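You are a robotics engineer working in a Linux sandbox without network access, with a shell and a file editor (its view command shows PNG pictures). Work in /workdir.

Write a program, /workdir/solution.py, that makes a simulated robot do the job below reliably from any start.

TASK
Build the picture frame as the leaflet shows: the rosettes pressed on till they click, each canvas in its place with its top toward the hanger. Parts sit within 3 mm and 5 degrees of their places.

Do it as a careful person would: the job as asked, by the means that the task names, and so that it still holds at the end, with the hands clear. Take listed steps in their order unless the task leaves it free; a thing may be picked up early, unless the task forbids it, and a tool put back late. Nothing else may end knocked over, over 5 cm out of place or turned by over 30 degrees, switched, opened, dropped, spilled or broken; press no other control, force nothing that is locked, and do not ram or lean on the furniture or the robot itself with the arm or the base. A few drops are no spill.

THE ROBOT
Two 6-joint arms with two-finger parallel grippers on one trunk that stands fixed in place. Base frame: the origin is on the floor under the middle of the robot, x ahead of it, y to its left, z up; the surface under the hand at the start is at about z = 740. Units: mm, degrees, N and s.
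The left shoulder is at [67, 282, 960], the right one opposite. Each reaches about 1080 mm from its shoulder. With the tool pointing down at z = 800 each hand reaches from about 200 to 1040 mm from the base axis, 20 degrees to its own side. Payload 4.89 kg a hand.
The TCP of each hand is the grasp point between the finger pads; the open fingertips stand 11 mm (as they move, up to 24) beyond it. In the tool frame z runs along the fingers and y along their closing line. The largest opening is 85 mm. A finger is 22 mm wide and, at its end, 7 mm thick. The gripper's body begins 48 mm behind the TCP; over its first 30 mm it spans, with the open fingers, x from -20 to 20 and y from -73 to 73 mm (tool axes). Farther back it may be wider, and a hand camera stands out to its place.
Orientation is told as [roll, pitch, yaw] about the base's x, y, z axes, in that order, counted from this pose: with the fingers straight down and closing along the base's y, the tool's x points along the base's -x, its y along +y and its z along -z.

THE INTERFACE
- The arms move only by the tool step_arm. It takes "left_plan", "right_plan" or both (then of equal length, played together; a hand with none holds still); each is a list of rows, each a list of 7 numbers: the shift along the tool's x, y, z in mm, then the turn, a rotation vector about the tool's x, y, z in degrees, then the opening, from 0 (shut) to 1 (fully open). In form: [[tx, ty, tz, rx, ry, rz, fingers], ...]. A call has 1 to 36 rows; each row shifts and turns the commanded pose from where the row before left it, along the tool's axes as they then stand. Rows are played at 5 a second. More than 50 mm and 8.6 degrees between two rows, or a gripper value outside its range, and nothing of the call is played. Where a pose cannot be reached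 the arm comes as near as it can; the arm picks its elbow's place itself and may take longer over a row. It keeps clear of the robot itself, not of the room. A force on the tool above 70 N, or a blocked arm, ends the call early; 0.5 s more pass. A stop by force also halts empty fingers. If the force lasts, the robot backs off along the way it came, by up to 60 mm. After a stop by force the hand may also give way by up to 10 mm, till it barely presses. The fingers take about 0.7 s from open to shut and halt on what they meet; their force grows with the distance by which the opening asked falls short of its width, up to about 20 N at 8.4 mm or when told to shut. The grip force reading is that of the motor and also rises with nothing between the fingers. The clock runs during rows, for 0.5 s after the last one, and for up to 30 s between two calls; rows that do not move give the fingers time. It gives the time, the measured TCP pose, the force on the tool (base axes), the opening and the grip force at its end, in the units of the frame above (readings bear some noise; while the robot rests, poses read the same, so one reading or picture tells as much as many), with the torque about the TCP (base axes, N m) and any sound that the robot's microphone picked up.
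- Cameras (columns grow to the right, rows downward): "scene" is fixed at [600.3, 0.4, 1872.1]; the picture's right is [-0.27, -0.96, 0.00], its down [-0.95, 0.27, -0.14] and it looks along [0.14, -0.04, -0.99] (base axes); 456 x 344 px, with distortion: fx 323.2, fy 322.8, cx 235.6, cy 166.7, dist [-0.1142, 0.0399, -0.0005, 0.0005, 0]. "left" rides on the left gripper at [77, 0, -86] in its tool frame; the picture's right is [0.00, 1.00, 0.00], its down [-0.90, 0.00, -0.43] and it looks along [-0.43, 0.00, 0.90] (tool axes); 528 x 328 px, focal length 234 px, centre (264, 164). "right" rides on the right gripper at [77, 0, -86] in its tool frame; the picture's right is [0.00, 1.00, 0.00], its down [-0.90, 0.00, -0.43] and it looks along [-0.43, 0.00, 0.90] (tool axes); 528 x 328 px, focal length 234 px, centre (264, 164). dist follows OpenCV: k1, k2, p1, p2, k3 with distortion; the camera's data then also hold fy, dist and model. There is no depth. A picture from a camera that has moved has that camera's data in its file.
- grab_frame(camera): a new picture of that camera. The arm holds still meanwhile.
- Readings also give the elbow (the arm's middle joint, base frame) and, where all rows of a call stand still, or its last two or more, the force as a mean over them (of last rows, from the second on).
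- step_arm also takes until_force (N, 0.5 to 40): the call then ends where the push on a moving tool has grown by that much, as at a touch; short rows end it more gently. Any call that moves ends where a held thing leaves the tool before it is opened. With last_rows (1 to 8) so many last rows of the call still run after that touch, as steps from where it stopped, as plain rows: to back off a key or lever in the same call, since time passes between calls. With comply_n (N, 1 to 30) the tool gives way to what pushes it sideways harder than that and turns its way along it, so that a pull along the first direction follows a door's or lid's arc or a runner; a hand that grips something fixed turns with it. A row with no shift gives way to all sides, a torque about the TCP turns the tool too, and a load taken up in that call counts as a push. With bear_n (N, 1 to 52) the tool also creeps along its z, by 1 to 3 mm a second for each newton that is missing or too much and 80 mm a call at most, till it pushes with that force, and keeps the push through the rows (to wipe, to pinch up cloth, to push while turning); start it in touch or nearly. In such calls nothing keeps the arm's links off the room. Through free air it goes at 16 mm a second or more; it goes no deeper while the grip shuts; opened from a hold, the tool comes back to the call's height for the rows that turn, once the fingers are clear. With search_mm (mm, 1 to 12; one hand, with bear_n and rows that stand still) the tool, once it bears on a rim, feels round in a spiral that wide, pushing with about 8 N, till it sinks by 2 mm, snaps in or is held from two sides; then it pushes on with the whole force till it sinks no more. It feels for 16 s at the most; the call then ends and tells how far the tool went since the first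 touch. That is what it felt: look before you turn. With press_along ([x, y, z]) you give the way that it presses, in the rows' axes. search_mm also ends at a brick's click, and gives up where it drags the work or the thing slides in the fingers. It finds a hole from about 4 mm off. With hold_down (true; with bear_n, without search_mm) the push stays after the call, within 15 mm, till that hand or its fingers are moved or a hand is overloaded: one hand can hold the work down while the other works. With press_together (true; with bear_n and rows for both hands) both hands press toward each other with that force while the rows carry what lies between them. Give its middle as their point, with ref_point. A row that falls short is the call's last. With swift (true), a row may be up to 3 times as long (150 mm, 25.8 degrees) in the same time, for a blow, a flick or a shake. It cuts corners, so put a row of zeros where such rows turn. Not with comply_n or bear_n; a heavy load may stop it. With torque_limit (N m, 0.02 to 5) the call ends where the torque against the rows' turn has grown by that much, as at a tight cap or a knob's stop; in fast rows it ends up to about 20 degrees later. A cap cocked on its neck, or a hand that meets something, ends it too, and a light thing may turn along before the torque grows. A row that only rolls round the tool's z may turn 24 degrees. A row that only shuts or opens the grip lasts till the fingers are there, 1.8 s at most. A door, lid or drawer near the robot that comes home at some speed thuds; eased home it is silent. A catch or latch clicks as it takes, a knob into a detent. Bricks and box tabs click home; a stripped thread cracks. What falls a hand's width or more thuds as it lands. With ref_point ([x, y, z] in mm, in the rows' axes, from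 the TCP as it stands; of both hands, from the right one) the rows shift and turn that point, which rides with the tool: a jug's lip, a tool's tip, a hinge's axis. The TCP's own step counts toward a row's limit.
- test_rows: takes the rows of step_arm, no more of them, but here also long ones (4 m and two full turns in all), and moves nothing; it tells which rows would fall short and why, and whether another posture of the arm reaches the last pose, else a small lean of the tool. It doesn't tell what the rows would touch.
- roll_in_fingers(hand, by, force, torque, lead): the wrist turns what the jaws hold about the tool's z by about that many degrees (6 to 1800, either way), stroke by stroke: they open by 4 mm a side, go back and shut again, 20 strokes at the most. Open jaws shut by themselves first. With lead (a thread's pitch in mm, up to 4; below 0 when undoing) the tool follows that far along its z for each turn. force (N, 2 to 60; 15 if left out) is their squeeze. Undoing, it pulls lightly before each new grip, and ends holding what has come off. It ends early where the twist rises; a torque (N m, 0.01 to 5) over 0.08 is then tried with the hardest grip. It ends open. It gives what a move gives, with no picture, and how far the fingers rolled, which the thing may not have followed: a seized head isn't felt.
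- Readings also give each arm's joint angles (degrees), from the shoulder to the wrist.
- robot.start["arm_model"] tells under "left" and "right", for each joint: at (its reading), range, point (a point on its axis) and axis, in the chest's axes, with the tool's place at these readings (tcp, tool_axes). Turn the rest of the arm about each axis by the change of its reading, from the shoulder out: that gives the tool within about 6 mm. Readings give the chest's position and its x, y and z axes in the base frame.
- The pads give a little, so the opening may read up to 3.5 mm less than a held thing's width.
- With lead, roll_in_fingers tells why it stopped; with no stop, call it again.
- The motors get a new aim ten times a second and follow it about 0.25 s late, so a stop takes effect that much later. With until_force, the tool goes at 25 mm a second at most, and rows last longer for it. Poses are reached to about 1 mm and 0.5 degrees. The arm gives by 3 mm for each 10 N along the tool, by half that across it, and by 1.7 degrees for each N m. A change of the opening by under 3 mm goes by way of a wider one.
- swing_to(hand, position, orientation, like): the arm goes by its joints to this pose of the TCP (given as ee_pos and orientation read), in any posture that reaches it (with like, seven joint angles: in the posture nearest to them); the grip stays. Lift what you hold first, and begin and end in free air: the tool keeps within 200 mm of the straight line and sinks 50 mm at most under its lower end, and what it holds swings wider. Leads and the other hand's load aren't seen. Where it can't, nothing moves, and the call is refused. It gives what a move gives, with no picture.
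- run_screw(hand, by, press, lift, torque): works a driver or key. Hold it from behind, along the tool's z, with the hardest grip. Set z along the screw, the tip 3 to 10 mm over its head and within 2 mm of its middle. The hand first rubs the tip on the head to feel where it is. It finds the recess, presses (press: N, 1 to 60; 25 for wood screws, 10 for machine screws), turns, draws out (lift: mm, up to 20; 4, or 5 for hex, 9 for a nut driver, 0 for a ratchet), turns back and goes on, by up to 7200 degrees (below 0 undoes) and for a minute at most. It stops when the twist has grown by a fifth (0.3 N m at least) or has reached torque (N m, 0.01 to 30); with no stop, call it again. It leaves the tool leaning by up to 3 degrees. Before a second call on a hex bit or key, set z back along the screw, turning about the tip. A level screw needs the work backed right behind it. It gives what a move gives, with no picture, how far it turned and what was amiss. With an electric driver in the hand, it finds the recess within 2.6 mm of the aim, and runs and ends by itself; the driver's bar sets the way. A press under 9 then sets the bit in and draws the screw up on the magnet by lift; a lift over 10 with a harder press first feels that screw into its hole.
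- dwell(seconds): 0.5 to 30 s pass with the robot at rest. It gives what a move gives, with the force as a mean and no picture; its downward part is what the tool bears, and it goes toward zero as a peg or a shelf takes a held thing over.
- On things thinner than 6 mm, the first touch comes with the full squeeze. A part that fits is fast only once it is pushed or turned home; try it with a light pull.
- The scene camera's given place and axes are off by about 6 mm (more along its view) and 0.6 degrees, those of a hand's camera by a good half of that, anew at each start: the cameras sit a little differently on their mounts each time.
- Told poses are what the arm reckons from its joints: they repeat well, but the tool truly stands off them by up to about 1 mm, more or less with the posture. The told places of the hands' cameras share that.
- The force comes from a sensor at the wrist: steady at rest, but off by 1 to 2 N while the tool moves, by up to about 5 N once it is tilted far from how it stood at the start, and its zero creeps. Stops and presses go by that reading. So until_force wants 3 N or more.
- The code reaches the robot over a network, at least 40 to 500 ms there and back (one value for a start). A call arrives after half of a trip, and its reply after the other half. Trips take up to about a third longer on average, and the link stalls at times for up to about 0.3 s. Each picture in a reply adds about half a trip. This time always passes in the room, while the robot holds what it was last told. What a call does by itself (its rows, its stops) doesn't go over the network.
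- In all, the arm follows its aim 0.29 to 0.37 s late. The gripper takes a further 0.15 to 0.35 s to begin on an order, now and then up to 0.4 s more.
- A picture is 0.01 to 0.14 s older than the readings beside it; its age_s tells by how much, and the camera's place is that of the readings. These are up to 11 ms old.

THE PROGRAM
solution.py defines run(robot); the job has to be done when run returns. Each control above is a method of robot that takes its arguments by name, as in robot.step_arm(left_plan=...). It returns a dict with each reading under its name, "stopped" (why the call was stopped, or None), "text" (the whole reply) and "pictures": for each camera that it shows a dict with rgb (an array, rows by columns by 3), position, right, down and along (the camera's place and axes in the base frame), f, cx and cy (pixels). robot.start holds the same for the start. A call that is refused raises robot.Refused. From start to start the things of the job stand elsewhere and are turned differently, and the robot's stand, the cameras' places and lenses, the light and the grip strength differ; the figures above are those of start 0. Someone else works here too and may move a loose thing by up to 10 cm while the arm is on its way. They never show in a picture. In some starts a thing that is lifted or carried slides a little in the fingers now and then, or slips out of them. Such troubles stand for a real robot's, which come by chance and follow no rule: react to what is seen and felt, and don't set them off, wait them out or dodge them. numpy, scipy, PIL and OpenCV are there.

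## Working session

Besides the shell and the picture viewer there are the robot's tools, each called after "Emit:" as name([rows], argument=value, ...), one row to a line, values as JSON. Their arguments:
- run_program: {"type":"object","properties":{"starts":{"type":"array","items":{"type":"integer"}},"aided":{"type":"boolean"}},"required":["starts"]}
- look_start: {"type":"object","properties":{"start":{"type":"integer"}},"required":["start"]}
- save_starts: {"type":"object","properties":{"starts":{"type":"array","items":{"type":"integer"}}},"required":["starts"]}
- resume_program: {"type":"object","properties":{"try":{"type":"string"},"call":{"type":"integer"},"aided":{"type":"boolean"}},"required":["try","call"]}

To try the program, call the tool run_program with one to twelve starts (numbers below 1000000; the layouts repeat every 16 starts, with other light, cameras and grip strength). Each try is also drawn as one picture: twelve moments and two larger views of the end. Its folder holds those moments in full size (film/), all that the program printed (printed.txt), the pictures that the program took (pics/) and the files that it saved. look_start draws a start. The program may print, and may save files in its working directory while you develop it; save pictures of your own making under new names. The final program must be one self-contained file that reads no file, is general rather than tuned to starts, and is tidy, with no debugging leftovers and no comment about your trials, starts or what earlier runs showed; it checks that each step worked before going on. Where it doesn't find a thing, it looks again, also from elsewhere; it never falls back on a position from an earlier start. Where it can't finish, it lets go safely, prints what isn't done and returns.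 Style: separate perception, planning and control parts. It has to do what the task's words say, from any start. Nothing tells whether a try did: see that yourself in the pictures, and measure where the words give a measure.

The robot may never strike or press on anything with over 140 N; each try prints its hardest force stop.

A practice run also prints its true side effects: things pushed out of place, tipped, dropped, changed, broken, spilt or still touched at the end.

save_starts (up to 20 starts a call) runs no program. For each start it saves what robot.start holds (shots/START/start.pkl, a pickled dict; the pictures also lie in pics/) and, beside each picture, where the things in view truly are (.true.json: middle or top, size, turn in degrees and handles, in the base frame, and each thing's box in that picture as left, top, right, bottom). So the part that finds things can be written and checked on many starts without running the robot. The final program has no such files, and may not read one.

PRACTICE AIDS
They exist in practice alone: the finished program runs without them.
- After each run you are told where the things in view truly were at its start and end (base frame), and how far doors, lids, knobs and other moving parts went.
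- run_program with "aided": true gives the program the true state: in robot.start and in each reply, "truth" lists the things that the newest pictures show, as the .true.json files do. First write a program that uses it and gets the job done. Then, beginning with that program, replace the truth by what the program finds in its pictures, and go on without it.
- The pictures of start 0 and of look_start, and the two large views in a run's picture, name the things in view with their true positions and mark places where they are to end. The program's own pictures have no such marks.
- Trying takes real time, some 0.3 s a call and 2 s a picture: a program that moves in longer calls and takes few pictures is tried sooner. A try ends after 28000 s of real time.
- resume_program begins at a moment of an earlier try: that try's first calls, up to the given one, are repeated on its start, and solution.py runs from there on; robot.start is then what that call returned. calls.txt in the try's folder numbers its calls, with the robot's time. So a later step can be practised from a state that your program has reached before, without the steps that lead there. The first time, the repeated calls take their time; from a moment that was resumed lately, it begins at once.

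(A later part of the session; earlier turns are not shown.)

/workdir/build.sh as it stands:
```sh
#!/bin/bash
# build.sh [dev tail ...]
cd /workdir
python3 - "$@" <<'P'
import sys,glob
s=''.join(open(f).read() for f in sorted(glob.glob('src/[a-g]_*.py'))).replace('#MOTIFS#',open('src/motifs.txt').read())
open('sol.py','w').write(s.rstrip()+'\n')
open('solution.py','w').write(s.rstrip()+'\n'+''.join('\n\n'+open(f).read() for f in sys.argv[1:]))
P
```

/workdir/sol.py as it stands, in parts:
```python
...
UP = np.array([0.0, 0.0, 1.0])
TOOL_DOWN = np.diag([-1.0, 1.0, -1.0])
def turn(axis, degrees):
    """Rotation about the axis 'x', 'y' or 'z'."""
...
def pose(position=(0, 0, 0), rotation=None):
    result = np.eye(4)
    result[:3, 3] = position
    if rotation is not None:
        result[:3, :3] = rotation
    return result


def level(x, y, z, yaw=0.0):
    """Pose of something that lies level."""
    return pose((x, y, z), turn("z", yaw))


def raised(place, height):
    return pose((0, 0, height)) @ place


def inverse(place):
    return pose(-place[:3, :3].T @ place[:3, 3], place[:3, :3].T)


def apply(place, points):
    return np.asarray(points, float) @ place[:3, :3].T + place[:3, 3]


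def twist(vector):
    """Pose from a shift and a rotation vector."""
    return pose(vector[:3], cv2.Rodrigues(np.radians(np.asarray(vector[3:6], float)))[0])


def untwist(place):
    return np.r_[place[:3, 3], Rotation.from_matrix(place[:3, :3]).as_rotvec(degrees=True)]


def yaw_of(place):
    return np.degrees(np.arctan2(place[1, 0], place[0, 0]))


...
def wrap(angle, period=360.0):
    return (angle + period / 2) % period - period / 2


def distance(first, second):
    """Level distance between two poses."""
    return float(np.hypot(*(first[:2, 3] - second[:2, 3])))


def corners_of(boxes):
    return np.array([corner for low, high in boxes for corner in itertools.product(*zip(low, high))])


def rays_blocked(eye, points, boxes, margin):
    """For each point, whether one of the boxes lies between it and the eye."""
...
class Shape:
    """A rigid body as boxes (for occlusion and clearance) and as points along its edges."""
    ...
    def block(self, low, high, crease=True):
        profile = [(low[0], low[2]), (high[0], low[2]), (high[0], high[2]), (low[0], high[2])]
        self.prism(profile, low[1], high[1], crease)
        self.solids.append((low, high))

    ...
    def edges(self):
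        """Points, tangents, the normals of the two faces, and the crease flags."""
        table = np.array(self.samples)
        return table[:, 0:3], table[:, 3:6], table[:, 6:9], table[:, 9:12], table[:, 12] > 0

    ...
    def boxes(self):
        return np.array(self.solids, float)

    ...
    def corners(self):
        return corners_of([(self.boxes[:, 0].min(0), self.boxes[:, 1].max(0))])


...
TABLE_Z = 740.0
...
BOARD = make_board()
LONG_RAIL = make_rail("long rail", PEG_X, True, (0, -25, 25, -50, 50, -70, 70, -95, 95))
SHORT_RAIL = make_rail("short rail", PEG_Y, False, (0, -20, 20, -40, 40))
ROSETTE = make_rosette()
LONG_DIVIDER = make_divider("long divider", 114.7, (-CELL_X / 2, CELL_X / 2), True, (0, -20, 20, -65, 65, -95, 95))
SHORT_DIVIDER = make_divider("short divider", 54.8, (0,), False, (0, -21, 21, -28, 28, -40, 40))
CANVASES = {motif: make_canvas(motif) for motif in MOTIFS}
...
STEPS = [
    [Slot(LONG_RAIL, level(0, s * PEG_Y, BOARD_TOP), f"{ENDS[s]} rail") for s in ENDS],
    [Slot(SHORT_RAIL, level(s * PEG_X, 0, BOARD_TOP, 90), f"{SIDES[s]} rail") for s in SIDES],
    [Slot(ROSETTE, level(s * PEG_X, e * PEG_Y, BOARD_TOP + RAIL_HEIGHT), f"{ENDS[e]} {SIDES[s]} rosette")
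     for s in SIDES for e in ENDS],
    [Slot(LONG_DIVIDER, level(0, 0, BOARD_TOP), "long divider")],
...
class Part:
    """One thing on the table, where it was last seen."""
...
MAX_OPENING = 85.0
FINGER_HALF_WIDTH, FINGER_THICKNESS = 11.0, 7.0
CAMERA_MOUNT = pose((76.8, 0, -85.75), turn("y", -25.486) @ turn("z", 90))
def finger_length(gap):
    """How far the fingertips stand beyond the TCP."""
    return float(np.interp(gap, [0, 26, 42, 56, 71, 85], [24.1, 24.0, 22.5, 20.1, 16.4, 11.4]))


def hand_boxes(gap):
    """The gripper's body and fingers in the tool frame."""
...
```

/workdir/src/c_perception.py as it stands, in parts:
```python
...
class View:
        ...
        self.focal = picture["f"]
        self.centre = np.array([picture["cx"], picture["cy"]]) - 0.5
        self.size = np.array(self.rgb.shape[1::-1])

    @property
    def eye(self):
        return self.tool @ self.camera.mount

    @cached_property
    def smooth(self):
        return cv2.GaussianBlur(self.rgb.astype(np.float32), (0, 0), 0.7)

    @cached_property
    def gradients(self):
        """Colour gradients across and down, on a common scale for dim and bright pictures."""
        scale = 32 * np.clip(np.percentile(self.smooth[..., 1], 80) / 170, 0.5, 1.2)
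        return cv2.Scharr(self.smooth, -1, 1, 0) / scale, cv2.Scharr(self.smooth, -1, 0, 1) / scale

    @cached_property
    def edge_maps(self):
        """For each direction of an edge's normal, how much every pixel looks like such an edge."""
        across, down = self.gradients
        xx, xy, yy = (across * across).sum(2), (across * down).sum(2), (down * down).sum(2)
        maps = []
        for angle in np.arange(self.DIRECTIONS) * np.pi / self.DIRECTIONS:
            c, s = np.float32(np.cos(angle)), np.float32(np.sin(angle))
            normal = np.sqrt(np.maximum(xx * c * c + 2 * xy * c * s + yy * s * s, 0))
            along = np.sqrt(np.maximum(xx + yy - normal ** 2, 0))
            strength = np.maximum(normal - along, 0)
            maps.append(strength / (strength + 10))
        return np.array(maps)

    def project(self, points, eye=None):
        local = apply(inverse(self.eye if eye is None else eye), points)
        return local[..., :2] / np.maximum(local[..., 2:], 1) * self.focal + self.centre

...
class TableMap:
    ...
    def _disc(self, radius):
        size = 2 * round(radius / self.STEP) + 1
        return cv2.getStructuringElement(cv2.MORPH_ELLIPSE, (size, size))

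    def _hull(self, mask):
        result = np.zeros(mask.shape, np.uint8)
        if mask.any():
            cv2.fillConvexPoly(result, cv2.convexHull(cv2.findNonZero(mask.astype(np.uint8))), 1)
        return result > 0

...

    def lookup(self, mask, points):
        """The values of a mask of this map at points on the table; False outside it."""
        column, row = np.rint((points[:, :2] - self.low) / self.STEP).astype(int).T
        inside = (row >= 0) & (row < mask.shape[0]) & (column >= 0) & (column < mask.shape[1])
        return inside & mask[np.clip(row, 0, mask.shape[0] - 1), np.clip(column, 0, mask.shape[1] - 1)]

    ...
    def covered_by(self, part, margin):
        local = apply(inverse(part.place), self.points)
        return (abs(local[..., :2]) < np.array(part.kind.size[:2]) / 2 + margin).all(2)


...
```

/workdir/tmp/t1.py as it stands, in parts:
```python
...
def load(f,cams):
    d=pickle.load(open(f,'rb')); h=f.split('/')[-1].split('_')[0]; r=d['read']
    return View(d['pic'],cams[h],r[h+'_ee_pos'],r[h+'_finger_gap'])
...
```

```bash
cd /workdir && cat > src/d_planning.py <<'EOF'
# ======================================================================================
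# Planning
# ======================================================================================

CARRY_HEIGHT = TABLE_Z + 42     # of the lowest point of a hand or its load between two places
APPROACH = 45.0                 # height of a hand over its grip before it goes down
BACK_LIMIT = 1060.0             # x up to which a travelling hand is clear of the leaflet
LEANS = np.arange(-45, 46, 7.5)
SIDE_LEANS = (-24, -18, -12, 12, 18, 24)
FERRY_COST = 2.5


class Arm:
    """The reach of one arm."""
    HAND_LENGTH, WRIST_LENGTH, SIDE_OFFSET = 242.0, 99.7, 133.3
    MAX_STRETCH, MAX_ROLL, MIN_WRIST_Z = 809.0, 168.0, TABLE_Z + 85

    def __init__(self, name, start):
        self.name = name
        self.side = 1 if name == "left" else -1
        self.base = np.array(start["chest position"]) + start["arm_model"][name]["point"][0]

    def posture(self, tools):
        """For tool poses: the span from shoulder to wrist, the last joint's angle, and the wrist's height."""
        ahead = tools[..., :3, 2]
        wrist = tools[..., :3, 3] - self.HAND_LENGTH * ahead - self.base
        heading = (np.arctan2(wrist[..., 1], wrist[..., 0])
                   + self.side * np.arcsin(self.SIDE_OFFSET / np.hypot(wrist[..., 0], wrist[..., 1])))
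        normal = np.stack([-np.sin(heading), np.cos(heading), np.zeros_like(heading)], -1)
        link = np.cross(ahead, normal)
        wrist = wrist - self.WRIST_LENGTH * link / np.linalg.norm(link, axis=-1, keepdims=True)
        roll = np.arctan2((normal * tools[..., :3, 0]).sum(-1), (normal * tools[..., :3, 1]).sum(-1))
        return np.sqrt((wrist ** 2).sum(-1) - self.SIDE_OFFSET ** 2), np.degrees(roll), wrist[..., 2] + self.base[2]

    def reaches(self, tools, spare=0.0):
        stretch, roll, height = self.posture(tools)
        return ((stretch <= self.MAX_STRETCH - spare) & (abs(roll) <= self.MAX_ROLL - spare)
                & (height >= self.MIN_WRIST_Z) & (self.side * tools[..., 1, 3] > -320))

    def works_at(self, tools, spare=0.0):
        """Whether it reaches these poses, and those from which it comes down to them."""
        return self.reaches(tools, spare) & self.reaches(raised(tools, APPROACH), spare)

    @property
    def rest(self):
        return pose((560, 560 * self.side, 1000), TOOL_DOWN)

    def viewpoint(self, target, span, yaw=0.0, pitch=0.0):
        """A tool pose whose camera looks at the target from that far, leaning as much as reach requires."""
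        outward = np.cross(target - self.base, UP)
        outward /= np.linalg.norm(outward)
        for lean in np.arange(0, 46, 5):
            rotation = twist(np.r_[0, 0, 0, lean * outward])[:3, :3] @ turn("z", yaw) @ turn("y", pitch) @ TOOL_DOWN
            tool = pose(target, rotation @ CAMERA_MOUNT[:3, :3]) @ pose((0, 0, -span)) @ inverse(CAMERA_MOUNT)
            if self.reaches(tool) and apply(tool, hand_points(MAX_OPENING))[:, 2].min() > CARRY_HEIGHT - 5:
                return tool
        return None


@cache
def hand_points(gap):
    """Points on the outside of a hand with its camera, in the tool frame."""
    outline = Shape(4.0)
    for low, high in hand_boxes(gap):
        outline.block(low, high)
    directions = np.array([d for d in itertools.product((-1, 0, 1), repeat=3) if any(d)], float)
    housing = CAMERA_MOUNT[:3, 3] + 32 * directions / np.linalg.norm(directions, axis=1, keepdims=True)
    return np.vstack([outline.edges[0], corners_of(hand_boxes(gap)), housing])


def is_clear(points, obstacles, margin):
    """Whether the points can come straight down without touching the table or a level (shape, pose)."""
    points = points[points[:, 2] < CARRY_HEIGHT]
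    for shape, place in obstacles:
        local = apply(inverse(place), points)[:, None]
        low, high = shape.boxes[:, 0], shape.boxes[:, 1]
        over = ((local[..., :2] > low[:, :2] - margin) & (local[..., :2] < high[:, :2] + margin)).all(2)
        if (over & (local[..., 2] < high[:, 2] + 1)).any():
            return False
    return bool((points[:, 2] > TABLE_Z + 0.9).all())


@dataclass(eq=False)
class Grip:
    """One way to hold a part. Poses are those of the tool in the part's frame."""
    approach: np.ndarray    # as the fingers shut
    held: np.ndarray        # once the pads have set the part straight
    width: float
    cost: float

    def points(self, tool, slack):
        """The hand's outline at a tool pose, from open by slack to shut on the part."""
        return apply(tool, np.vstack([hand_points(self.width), hand_points(self.width + slack)]))


def leaning_grip(kind, shift, yaw, width, lean):
    """The tool pose that centres the pads' contact on the part, with the tool leaning about their closing line."""
    rotation = turn("y", lean) @ TOOL_DOWN
    along, up = np.meshgrid(np.linspace(-FINGER_HALF_WIDTH, FINGER_HALF_WIDTH, 45), np.linspace(0, 20, 41))
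    pad = np.c_[along.ravel(), np.zeros(along.size), finger_length(width) - up.ravel()] @ rotation.T
    height = kind.tip_height - pad[:, 2].min()
    touching = pad[pad[:, 2] + height < kind.size[2]]
    return level(shift, 0, 0, yaw) @ pose((-touching[:, 0].mean(), 0, height), rotation)


def camera_sees(tool, width, points):
    eye = tool @ CAMERA_MOUNT
    local = apply(inverse(eye), points)
    in_picture = (abs(local[:, :2]) < local[:, 2:] * (1.0, 0.6)).all(1)
    return in_picture & ~rays_blocked(CAMERA_MOUNT[:3, 3], apply(inverse(tool), points), hand_boxes(width), 3)


@cache
def grips_for(kind):
    """The grips that are exact enough to set a part into its place, cheapest first."""
    grips = []
    for (shift, yaw, width), lean in itertools.product(kind.grips, LEANS):
        tool = leaning_grip(kind, shift, yaw, width, lean)
        blind = kind.landmarks and not camera_sees(tool, width, np.array(kind.landmarks, float)).any()
        cost = (lean / 28) ** 2 + (shift / 70) ** 2 + 1.5 * bool(blind) + 0.4 * (width > 60)
        if apply(tool, hand_points(width))[:, 2].min() > 1 and apply(tool, CAMERA_MOUNT[:3, 3])[2] > 62:
            grips.append(Grip(tool, tool, width, cost))
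    return sorted(grips, key=lambda grip: grip.cost)


@cache
def fetching_grips_for(kind):
    """The same, and grips that lean to a finger's side, which reach farther."""
    grips = list(grips_for(kind))
    for grip, lean in itertools.product(grips_for(kind), SIDE_LEANS if kind.landmarks else ()):
        middle = apply(grip.held, (0, 0, finger_length(grip.width)))
        tool = pose(middle) @ pose(rotation=turn("x", lean)) @ pose(-middle) @ grip.held
        tool = raised(tool, 1.5 - grip.points(tool, 8)[:, 2].min())
        grips.append(Grip(tool, grip.held, grip.width, grip.cost + 2 + (lean / 12) ** 2))
    return sorted(grips, key=lambda grip: grip.cost)


@dataclass(eq=False)
class Move:
    """One carry: a part goes to its slot, or to a spot from which it can be taken there."""
    arm: Arm
    part: Part
    turned: float           # by which of its symmetries the part's frame is turned for the grip
    grip: Grip
    slack: float            # by which the fingers open wider than the part
    target: np.ndarray
    slot: Slot
    cost: float

    @property
    def source(self):
        return self.part.place @ level(0, 0, 0, self.turned)


class Layout:
    """Where everything is thought to be."""

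    def __init__(self, board, table_map):
        self.board = board
        self.table_map = table_map
        self.loose = []
        self.fitted = {}    # slot: the pose of its part in the board's frame

    def seat(self, slot):
        return self.board @ slot.seat

    def frame(self, without=None):
        """The board and what is on it, as (shape, pose)."""
        return [(BOARD.shape, self.board)] + [(slot.kind.shape, self.board @ place)
                                              for slot, place in self.fitted.items() if slot is not without]

    def bodies(self, without=None):
        return self.frame() + [(part.kind.shape, part.place) for part in self.loose if part is not without]

    def near(self, place, without=None):
        return [body for body in self.bodies(without)
                if distance(body[1], place) < 170 + np.linalg.norm(body[0].corners[-1])]

    def touches_leaflet(self, points):
        return self.table_map.lookup(self.table_map.leaflet, points).any()


class Planner:
    """Chooses arms, grips and the order of the parts within a step."""

    def __init__(self, arms, layout):
        self.arms, self.layout = arms, layout

    def placings(self, slot):
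        """The (arm, grip) with which a part can be set into the slot, cheapest first."""
        seat = raised(self.layout.seat(slot), slot.kind.release_height)
        obstacles = self.layout.frame(without=slot)
        result = []
        for grip in grips_for(slot.kind):
            tool = seat @ grip.held
            arms = [arm for arm in self.arms if arm.works_at(tool, spare=3)]
            if arms and is_clear(grip.points(tool, RELEASE_SLACK), obstacles, 0.7):
                result += [(arm, grip) for arm in arms]
        return result

    def picking(self, arm, part, place, grip):
        """(turn, slack) with which the arm can take a part at that place by the grip, or None."""
        for turned in np.arange(0, 360, part.kind.symmetry):
            tool = place @ level(0, 0, 0, turned) @ grip.approach
            if not arm.works_at(tool):
                continue
            obstacles = self.layout.near(tool, without=part)
            for slack in (14, 8) if grip.approach is grip.held else (8,):
                points = grip.points(tool, min(slack, MAX_OPENING - grip.width))
                if is_clear(points, obstacles, 2.0) and not self.layout.touches_leaflet(points):
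                    return turned, min(slack, MAX_OPENING - grip.width)
        return None

    def direct(self, part, slot, placings):
        for arm, grip in placings:
            way = self.picking(arm, part, part.place, grip)
            if way:
                cost = grip.cost + 0.3 * (way[1] < 10) + distance(part.place, self.layout.seat(slot)) / 2000
                return Move(arm, part, way[0], grip, way[1], self.layout.seat(slot), slot, cost)
        return None

    def free_spots(self, part):
        """Level poses on the bare table, with room for the fingers all round."""
        table_map = self.layout.table_map
        free = table_map.top & ~table_map.covered_by(Part(BOARD, self.layout.board), 20)
        for other in self.layout.loose:
            if other is not part:
                free &= ~table_map.covered_by(other, 0)
        room = cv2.distanceTransform(free.astype(np.uint8), cv2.DIST_L2, 3) * table_map.STEP > 24
        yaws = np.arange(0, 360, 15 if part.kind is not ROSETTE else 45)
        spots = np.array([level(x, y, TABLE_Z, yaw) for x in range(660, 961, 20) for y in range(-520, 521, 20)
                          for yaw in yaws])
        length, width, _ = part.kind.size
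        outline = np.array([(x, y, 0, 1) for x in np.linspace(-length / 2, length / 2, 9)
                            for y in (-width / 2, 0, width / 2)])
        points = np.einsum("nij,kj->nki", spots, outline)
        return spots[table_map.lookup(room, points.reshape(-1, 4)).reshape(len(spots), -1).all(1)]

    def ferry(self, part, slot, placings):
        """A carry to a spot on the table from which the part can go to the slot."""
        spots = self.free_spots(part)
        seat = self.layout.seat(slot)
        detour = sum(np.linalg.norm(spots[:, :2, 3] - place[:2, 3], axis=1) for place in (part.place, seat))
        onward = np.full(len(spots), np.inf)
        for arm, grip in placings[:12]:
            onward = np.minimum(onward, np.where(arm.works_at(spots @ grip.held, spare=10), grip.cost, np.inf))
        best = None
        for grip, arm in itertools.product(fetching_grips_for(part.kind), self.arms):
            floor = FERRY_COST + 0.4 * grip.cost
            if not np.isfinite(onward).any() or best and floor + onward.min() >= best.cost - 0.3:
                break
            way = self.picking(arm, part, part.place, grip)
            if way:
                costs = np.where(arm.works_at(spots @ grip.held, spare=6), floor + onward + detour / 2000, np.inf)
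                if costs.min() < (best.cost if best else np.inf):
                    best = Move(arm, part, way[0], grip, way[1], spots[costs.argmin()], None, costs.min())
        return best

    def move_for(self, part, slot, placings):
        move = self.direct(part, slot, placings)
        if placings and (move is None or move.cost > FERRY_COST + placings[0][1].cost + 0.3):
            options = [option for option in (move, self.ferry(part, slot, placings)) if option]
            move = min(options, key=lambda option: option.cost, default=None)
        return move

    def next_move(self, slots):
        """The cheapest carry of the best pairing of loose parts with these slots, and its slot."""
        parts = [part for part in self.layout.loose if any(part.kind is slot.kind for slot in slots)]
        costs, placings = np.full((len(slots), len(parts)), 1e6), [self.placings(slot) for slot in slots]
        for (i, slot), (j, part) in itertools.product(enumerate(slots), enumerate(parts)):
            if part.kind is slot.kind and placings[i]:
                move = self.direct(part, slot, placings[i])
                costs[i, j] = min(move.cost if move else np.inf, FERRY_COST + placings[i][0][1].cost + 0.5)
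        for i, j in sorted(zip(*linear_sum_assignment(costs)), key=lambda pair: costs[pair]):
            move = costs[i, j] < 1e6 and self.move_for(parts[j], slots[i], placings[i])
            if move:
                return move, slots[i]
        return None, None


def yaw_and_lean(tool):
    """Splits a tool's orientation into a turn about the upright and a lean in the turned frame."""
    axis = np.cross(-UP, tool[:3, 2])
    lean = axis / (np.linalg.norm(axis) + 1e-12) * np.degrees(np.arccos(np.clip(-tool[2, 2], -1, 1)))
    yaw = yaw_of(twist(np.r_[0, 0, 0, -lean])[:3, :3] @ tool[:3, :3] @ TOOL_DOWN)
    return yaw, turn("z", -yaw) @ lean


def route(arm, start, goal, outline):
    """Tool poses from start to goal that keep an outline (tool frame) over the parts and off the leaflet."""
    def made_safe(tool):
        points = apply(tool, outline)
        tool = pose((min(0, BACK_LIMIT - points[:, 0].max()), 0, max(0, CARRY_HEIGHT - points[:, 2].min()))) @ tool
        inward = np.r_[arm.base[:2] - tool[:2, 3], 0]
        while arm.posture(tool)[0] > arm.MAX_STRETCH + 1:
            tool = pose(3 * inward / np.linalg.norm(inward)) @ tool
        return tool

    def at_height_of(tool, other):
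        return raised(tool, max(0, other[2, 3] - tool[2, 3]))

    (yaw, lean), (goal_yaw, goal_lean) = yaw_and_lean(start), yaw_and_lean(goal)
    if distance(start, goal) < 12 and np.linalg.norm(untwist(inverse(start) @ goal)[3:]) < 4:
        return [goal]
    candidates = []
    for swing in wrap(goal_yaw - yaw) + np.array([0, -360, 360]):
        count = 2 + int(max(distance(start, goal) / 35, abs(swing) / 7, np.linalg.norm(goal_lean - lean) / 7))
        tools = [made_safe(pose(start[:3, 3] + share * (goal[:3, 3] - start[:3, 3]), turn("z", yaw + share * swing))
                           @ twist(np.r_[0, 0, 0, lean + share * (goal_lean - lean)]) @ pose(rotation=TOOL_DOWN))
                 for share in np.linspace(0, 1, count)]
        candidates.append((abs(np.unwrap(arm.posture(np.array(tools))[1], period=360)).max(), tools))
        if candidates[-1][0] < 174:
            break
    tools = min(candidates, key=lambda candidate: candidate[0])[1]
    return [at_height_of(start, tools[0]), *tools, at_height_of(goal, tools[-1]), goal]


EOF
python3 - <<'P'
s=open('/workdir/src/d_planning.py').read()
s=s.replace("FERRY_COST = 2.5\n","FERRY_COST = 2.5\nRELEASE_SLACK = 3.0             # by which the fingers open to let go of a part in the frame\n")
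open('/workdir/src/d_planning.py','w').write(s)
s=open('/workdir/src/c_perception.py').read()
a=s.index("    @cached_property\n    def top(self):"); b=s.index("    def lookup(self")
s=s[:a]+'''    @cached_property
    def _extent(self):
        bare = cv2.morphologyEx(self.bare.astype(np.uint8), cv2.MORPH_OPEN, self._disc(8))
        _, labels, stats, _ = cv2.connectedComponentsWithStats(bare)
        areas = np.r_[0, stats[1:, cv2.CC_STAT_AREA]]
        return self._hull(areas[labels] > 0.2 * areas.max())

    @cached_property
    def leaflet(self):
        """What the leaflet at the back of the table stands on or hides."""
        paper = (self.image[..., 1] > 0.22) & (self.image[..., 0] > -0.05) & (self.image[..., 2] > 0)
        paper &= self._extent & (self.points[..., 0] > BACK_LIMIT)
        return self._hull(cv2.morphologyEx(paper.astype(np.uint8), cv2.MORPH_OPEN, self._disc(12)))

    @cached_property
    def top(self):
        """Where the table top is."""
        return self._extent & ~self.leaflet

'''+s[b:]
open('/workdir/src/c_perception.py','w').write(s)
P
cat > tmp/t2.py <<'EOF'
import sys,glob,pickle,time,json; sys.path.insert(0,'.')
from sol import *
np.set_printoptions(precision=1,suppress=True,linewidth=200)
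class FM(TableMap):
    def __init__(s):
        s.low=np.array([560.,-740]); x,y=np.meshgrid(np.arange(560,1240,2.),np.arange(-740,740,2.)); s.points=np.dstack([x,y,x*0+752])
        s.top=(x>620)&(x<1150)&(abs(y)<620); s.leaflet=x>1170
def kind_of(n):
    if 'canvas' in n: return CANVASES[n.split()[1]]
    return {'long frame rail':LONG_RAIL,'short frame rail':SHORT_RAIL,'corner rosette':ROSETTE,'long divider':LONG_DIVIDER,'short divider':SHORT_DIVIDER}[n]
def layout(s):
    T=[]
    for c in ('scene','left','right'):
        for t in json.load(open(f'shots/{s}/pics/000_{c}.true.json'))['things']:
            if not any(t['centre']==u['centre'] for u in T): T.append(t)
    b=[t for t in T if 'board' in t['name']][0]
    L=Layout(level(*b['centre'][:2],740,b['yaw'])@level(0,-11.5,0),FM())
    for t in T:
        if 'board' not in t['name'] and 'leaflet' not in t['name']: L.loose.append(Part(kind_of(t['name']),level(*t['centre'][:2],740,t['yaw'])))
    return L
def gs(g):
    y,l=yaw_and_lean(g.approach); return f"x{apply(g.held,(0,0,24))[0]:.0f}/l{l[1]:.0f}"+(f"/r{l[0]:.0f}" if abs(l[0])>1 else '')+('/w70' if g.width>60 else '')
if __name__=='__main__':
  for s in map(int,sys.argv[1:]):
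    st=pickle.load(open(f'shots/{s}/start.pkl','rb')); L=layout(s); P=Planner([Arm(n,st) for n in('left','right')],L); o=[]; t=time.time()
    for step in STEPS:
        for _ in range(14):
            pend=[x for x in step if x not in L.fitted]
            if not pend: break
            if not any(p.kind is x.kind for p in L.loose for x in pend):
                for x in pend:
                    pl=P.placings(x); o.append(f"({x.kind.name[:3]} {gs(pl[0][1]) if pl else 'NOPLACE'})"); L.fitted[x]=x.seat
                break
            m,slot=P.next_move(pend)
            if not m:
                o.append('FAIL '+str([(x.label,len(P.placings(x))) for x in pend])+str([(p.place[:2,3],round(yaw_of(p.place))) for p in L.loose if any(p.kind is x.kind for x in pend)]))
                for x in pend: L.fitted[x]=x.seat
                break
            nm=''.join(w[0] for w in m.part.kind.name.split()).upper() if not m.part.kind.motif else m.part.kind.motif[:3]
            o.append(f"{'' if m.slot else '*'}{nm}:{m.arm.name[0]}{gs(m.grip)}"+('!' if m.slack<10 else ''))
            if m.slot: L.loose.remove(m.part); L.fitted[slot]=slot.seat
            else: m.part.place=m.target
    print(s,f'{time.time()-t:.0f}s',' '.join(o),flush=True)
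EOF
./build.sh && time python3 tmp/t2.py $(seq 0 15)
```

```text
0 9s LR:rx-28/l-15 LR:rx88/l37! SR:rx0/l0 SR:rx-17/l-15 R:rx0/l0 R:rx0/l-7 (ros x0/l0) (ros x2/l-15) *LD:lx-62/l-14/r24! LD:rx-1/l7 SD:rx-21/l0 SD:rx-28/l0 har:lx0/l0 cat:lx3/l-15 hil:lx0/l-15/w70 *pop:lx0/l0 pop:rx0/l0 *sun:lx3/l-15 sun:rx-2/l7 *pal:lx-0/l-15/w70 pal:rx-5/l22
1 6s LR:lx-28/l-15 LR:lx4/l-22 SR:rx0/l0 SR:rx3/l-15 R:lx0/l0 FAIL [('bottom left rosette', 120), ('top left rosette', 47), ('top right rosette', 47)][(array([1105., -207.]), 145)] LD:rx88/l37 SD:rx-21/l0 SD:rx-21/l0 hil:lx0/l0 pop:lx0/l0 har:lx0/l0 pal:lx2/l-7 cat:lx0/l0 sun:lx0/l-15/w70
2 5s LR:lx-28/l-15 LR:lx28/l-15 SR:rx0/l0 SR:lx-16/l-22 R:rx0/l0 R:rx0/l-7 (ros x0/l0) (ros x0/l0) *LD:lx1/l-7/r18! LD:lx0/l0 SD:lx-21/l0 SD:rx-21/l0 hil:lx0/l0 pal:lx0/l0 cat:lx0/l0 pop:lx0/l0 sun:lx0/l0 har:lx-5/l22
3 4s LR:lx-28/l-15 LR:lx4/l-22 SR:rx0/l0 SR:rx3/l-15 R:rx0/l0 R:rx0/l0 (ros x0/l0) (ros x0/l0) *LD:lx-62/l-14/r18! LD:lx0/l0 SD:rx-21/l0 SD:rx-27/l-7 har:lx0/l0 hil:lx0/l0 pop:lx0/l0 pal:lx2/l-7 cat:lx0/l0 sun:lx5/l-22
4 7s LR:lx-28/l-15 LR:rx-28/l-15 SR:rx0/l0 *SR:rx0/l0/r-18! SR:rx0/l0 R:rx0/l0 R:rx1/l-7 (ros x0/l0) (ros x1/l-7) *LD:lx-87/l45 LD:rx0/l0 SD:rx-21/l0 SD:rx-21/l0 har:lx0/l0 pal:rx0/l0 hil:lx2/l-7 cat:lx2/l-7 pop:lx0/l-22/w70 *sun:lx-0/l7/w70 sun:rx0/l0
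5 7s LR:lx-28/l-15 LR:rx49/l-7 SR:rx0/l0 SR:rx1/l-7 R:rx0/l0 R:rx0/l0 (ros x0/l0) (ros x0/l0) LD:rx13/l37 *SD:rx0/l0/r-12! SD:rx-21/l0 *SD:rx0/l0/r-12! SD:rx-21/l0 cat:lx0/l0 pal:rx0/l0 har:lx0/l0 hil:lx0/l0 pop:lx2/l-7 sun:lx0/l-22/w70
6 5s LR:lx-28/l-15 LR:lx-49/l-7 SR:rx0/l0 SR:rx-17/l-15 R:rx0/l0 R:rx0/l0 (ros x0/l0) (ros x0/l0) LD:lx-57/l45 SD:rx-21/l0 SD:rx-20/l-7 har:lx0/l0 hil:lx0/l0 cat:lx0/l0 pop:lx0/l0 sun:lx3/l-15 *pal:lx-0/l-15/w70 pal:lx0/l0
7 5s LR:lx-28/l-15 LR:rx21/l-22 SR:rx0/l0 *SR:rx0/l0/r-24! SR:lx0/l0 R:rx0/l0 R:rx0/l0 (ros x0/l0) (ros x1/l-7) *LD:rx-62/l-14/r-18! LD:rx0/l0 SD:rx-21/l0 SD:rx-20/l-7 har:lx0/l0 cat:lx0/l0 pal:rx-2/l-7 hil:lx2/l-7 pop:lx3/l-15 sun:lx0/l-30/w70
8 5s LR:lx-28/l-15 LR:rx-28/l-15 SR:rx0/l0 SR:rx1/l-7 R:rx0/l0 R:rx0/l0 (ros x0/l0) (ros x1/l-7) *LD:rx-15/l-21/r-25! LD:rx0/l0 SD:rx-21/l0 SD:rx-21/l0 pal:rx0/l0 cat:lx0/l0 pop:rx0/l0 har:lx-2/l-7 hil:lx0/l-15/w70 sun:rx5/l-22
9 4s LR:lx-28/l-15 LR:lx28/l-15 SR:rx0/l0 SR:rx-37/l-15 R:rx0/l0 R:rx-1/l7 (ros x0/l0) (ros x0/l0) LD:rx-1/l-7 SD:rx-21/l0 SD:lx-20/l-7 hil:lx0/l0 pal:lx0/l0 har:lx-2/l7 pop:lx0/l0 cat:lx-2/l7 sun:lx3/l-15
10 5s LR:lx-28/l-15 LR:lx4/l-22 SR:rx1/l-7 SR:lx1/l-7 R:rx0/l0 R:rx1/l-7 (ros x0/l0) (ros x0/l0) *LD:lx-17/l-14/r24! LD:lx0/l0 SD:rx-21/l0 SD:rx-21/l0 hil:lx0/l0 har:lx0/l0 cat:lx0/l0 pal:lx2/l-7 sun:lx5/l-22 pop:lx0/l-22/w70
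11 4s LR:lx-28/l-15 LR:lx28/l-15! SR:rx0/l0 SR:rx-37/l-15 R:rx0/l0 R:lx0/l0 (ros x0/l0) (ros x0/l0) *LD:lx0/l0/r-12! LD:lx0/l0 SD:rx-21/l0 SD:rx-28/l0 pal:lx0/l0 hil:lx0/l0 cat:lx0/l0 pop:lx0/l0 sun:lx2/l-7 har:lx-9/l37
12 4s LR:lx-28/l-15 LR:lx-49/l-7 SR:rx0/l0 SR:lx-17/l-15 R:lx0/l0 R:rx0/l-7 (ros x0/l0) (ros x0/l0) *LD:lx-62/l-15/r12! LD:lx0/l0 SD:rx-21/l0 SD:rx-20/l-7 pal:lx0/l0 har:lx0/l0 hil:lx0/l0 pop:lx0/l0 cat:lx0/l0 sun:lx5/l-22
13 5s LR:lx-28/l-15 LR:rx21/l-22 SR:rx0/l0 SR:rx3/l-15 R:rx0/l0 R:rx0/l0 (ros x0/l0) (ros x1/l-7) *LD:rx-62/l-14/r-18! LD:rx0/l0 SD:rx-21/l0 SD:rx-21/l0 cat:lx0/l0 har:lx0/l0 hil:lx0/l0 pal:lx3/l-15 sun:lx0/l-22/w70 *pop:lx-3/l15 pop:rx0/l0
14 5s LR:lx-28/l-15 LR:lx28/l-15 SR:rx0/l0 SR:lx1/l-7 R:rx0/l0 R:rx0/l-7 (ros x0/l0) (ros x0/l0) *LD:lx0/l0/r-12! LD:lx0/l0 SD:lx-21/l0 *SD:lx-33/l36/r-19! SD:lx-21/l0 har:lx0/l0 pal:lx0/l0 hil:lx0/l0 pop:lx0/l0 cat:lx0/l0 sun:lx0/l0
15 4s LR:lx-28/l-15 LR:rx4/l-22 SR:rx0/l0 SR:rx19/l7 R:rx0/l0 R:rx0/l0 (ros x-2/l15) (ros x0/l0) LD:rx-59/l-30 SD:rx-21/l0 SD:rx20/l7 pal:lx0/l0 sun:lx0/l0 pop:lx-3/l15 cat:rx-0/l7/w70 har:lx-0/l30/w70 *hil:lx0/l-22/w70 hil:rx0/l0
real	1m26.986s
user	1m13.326s
sys	0m0.830s
```

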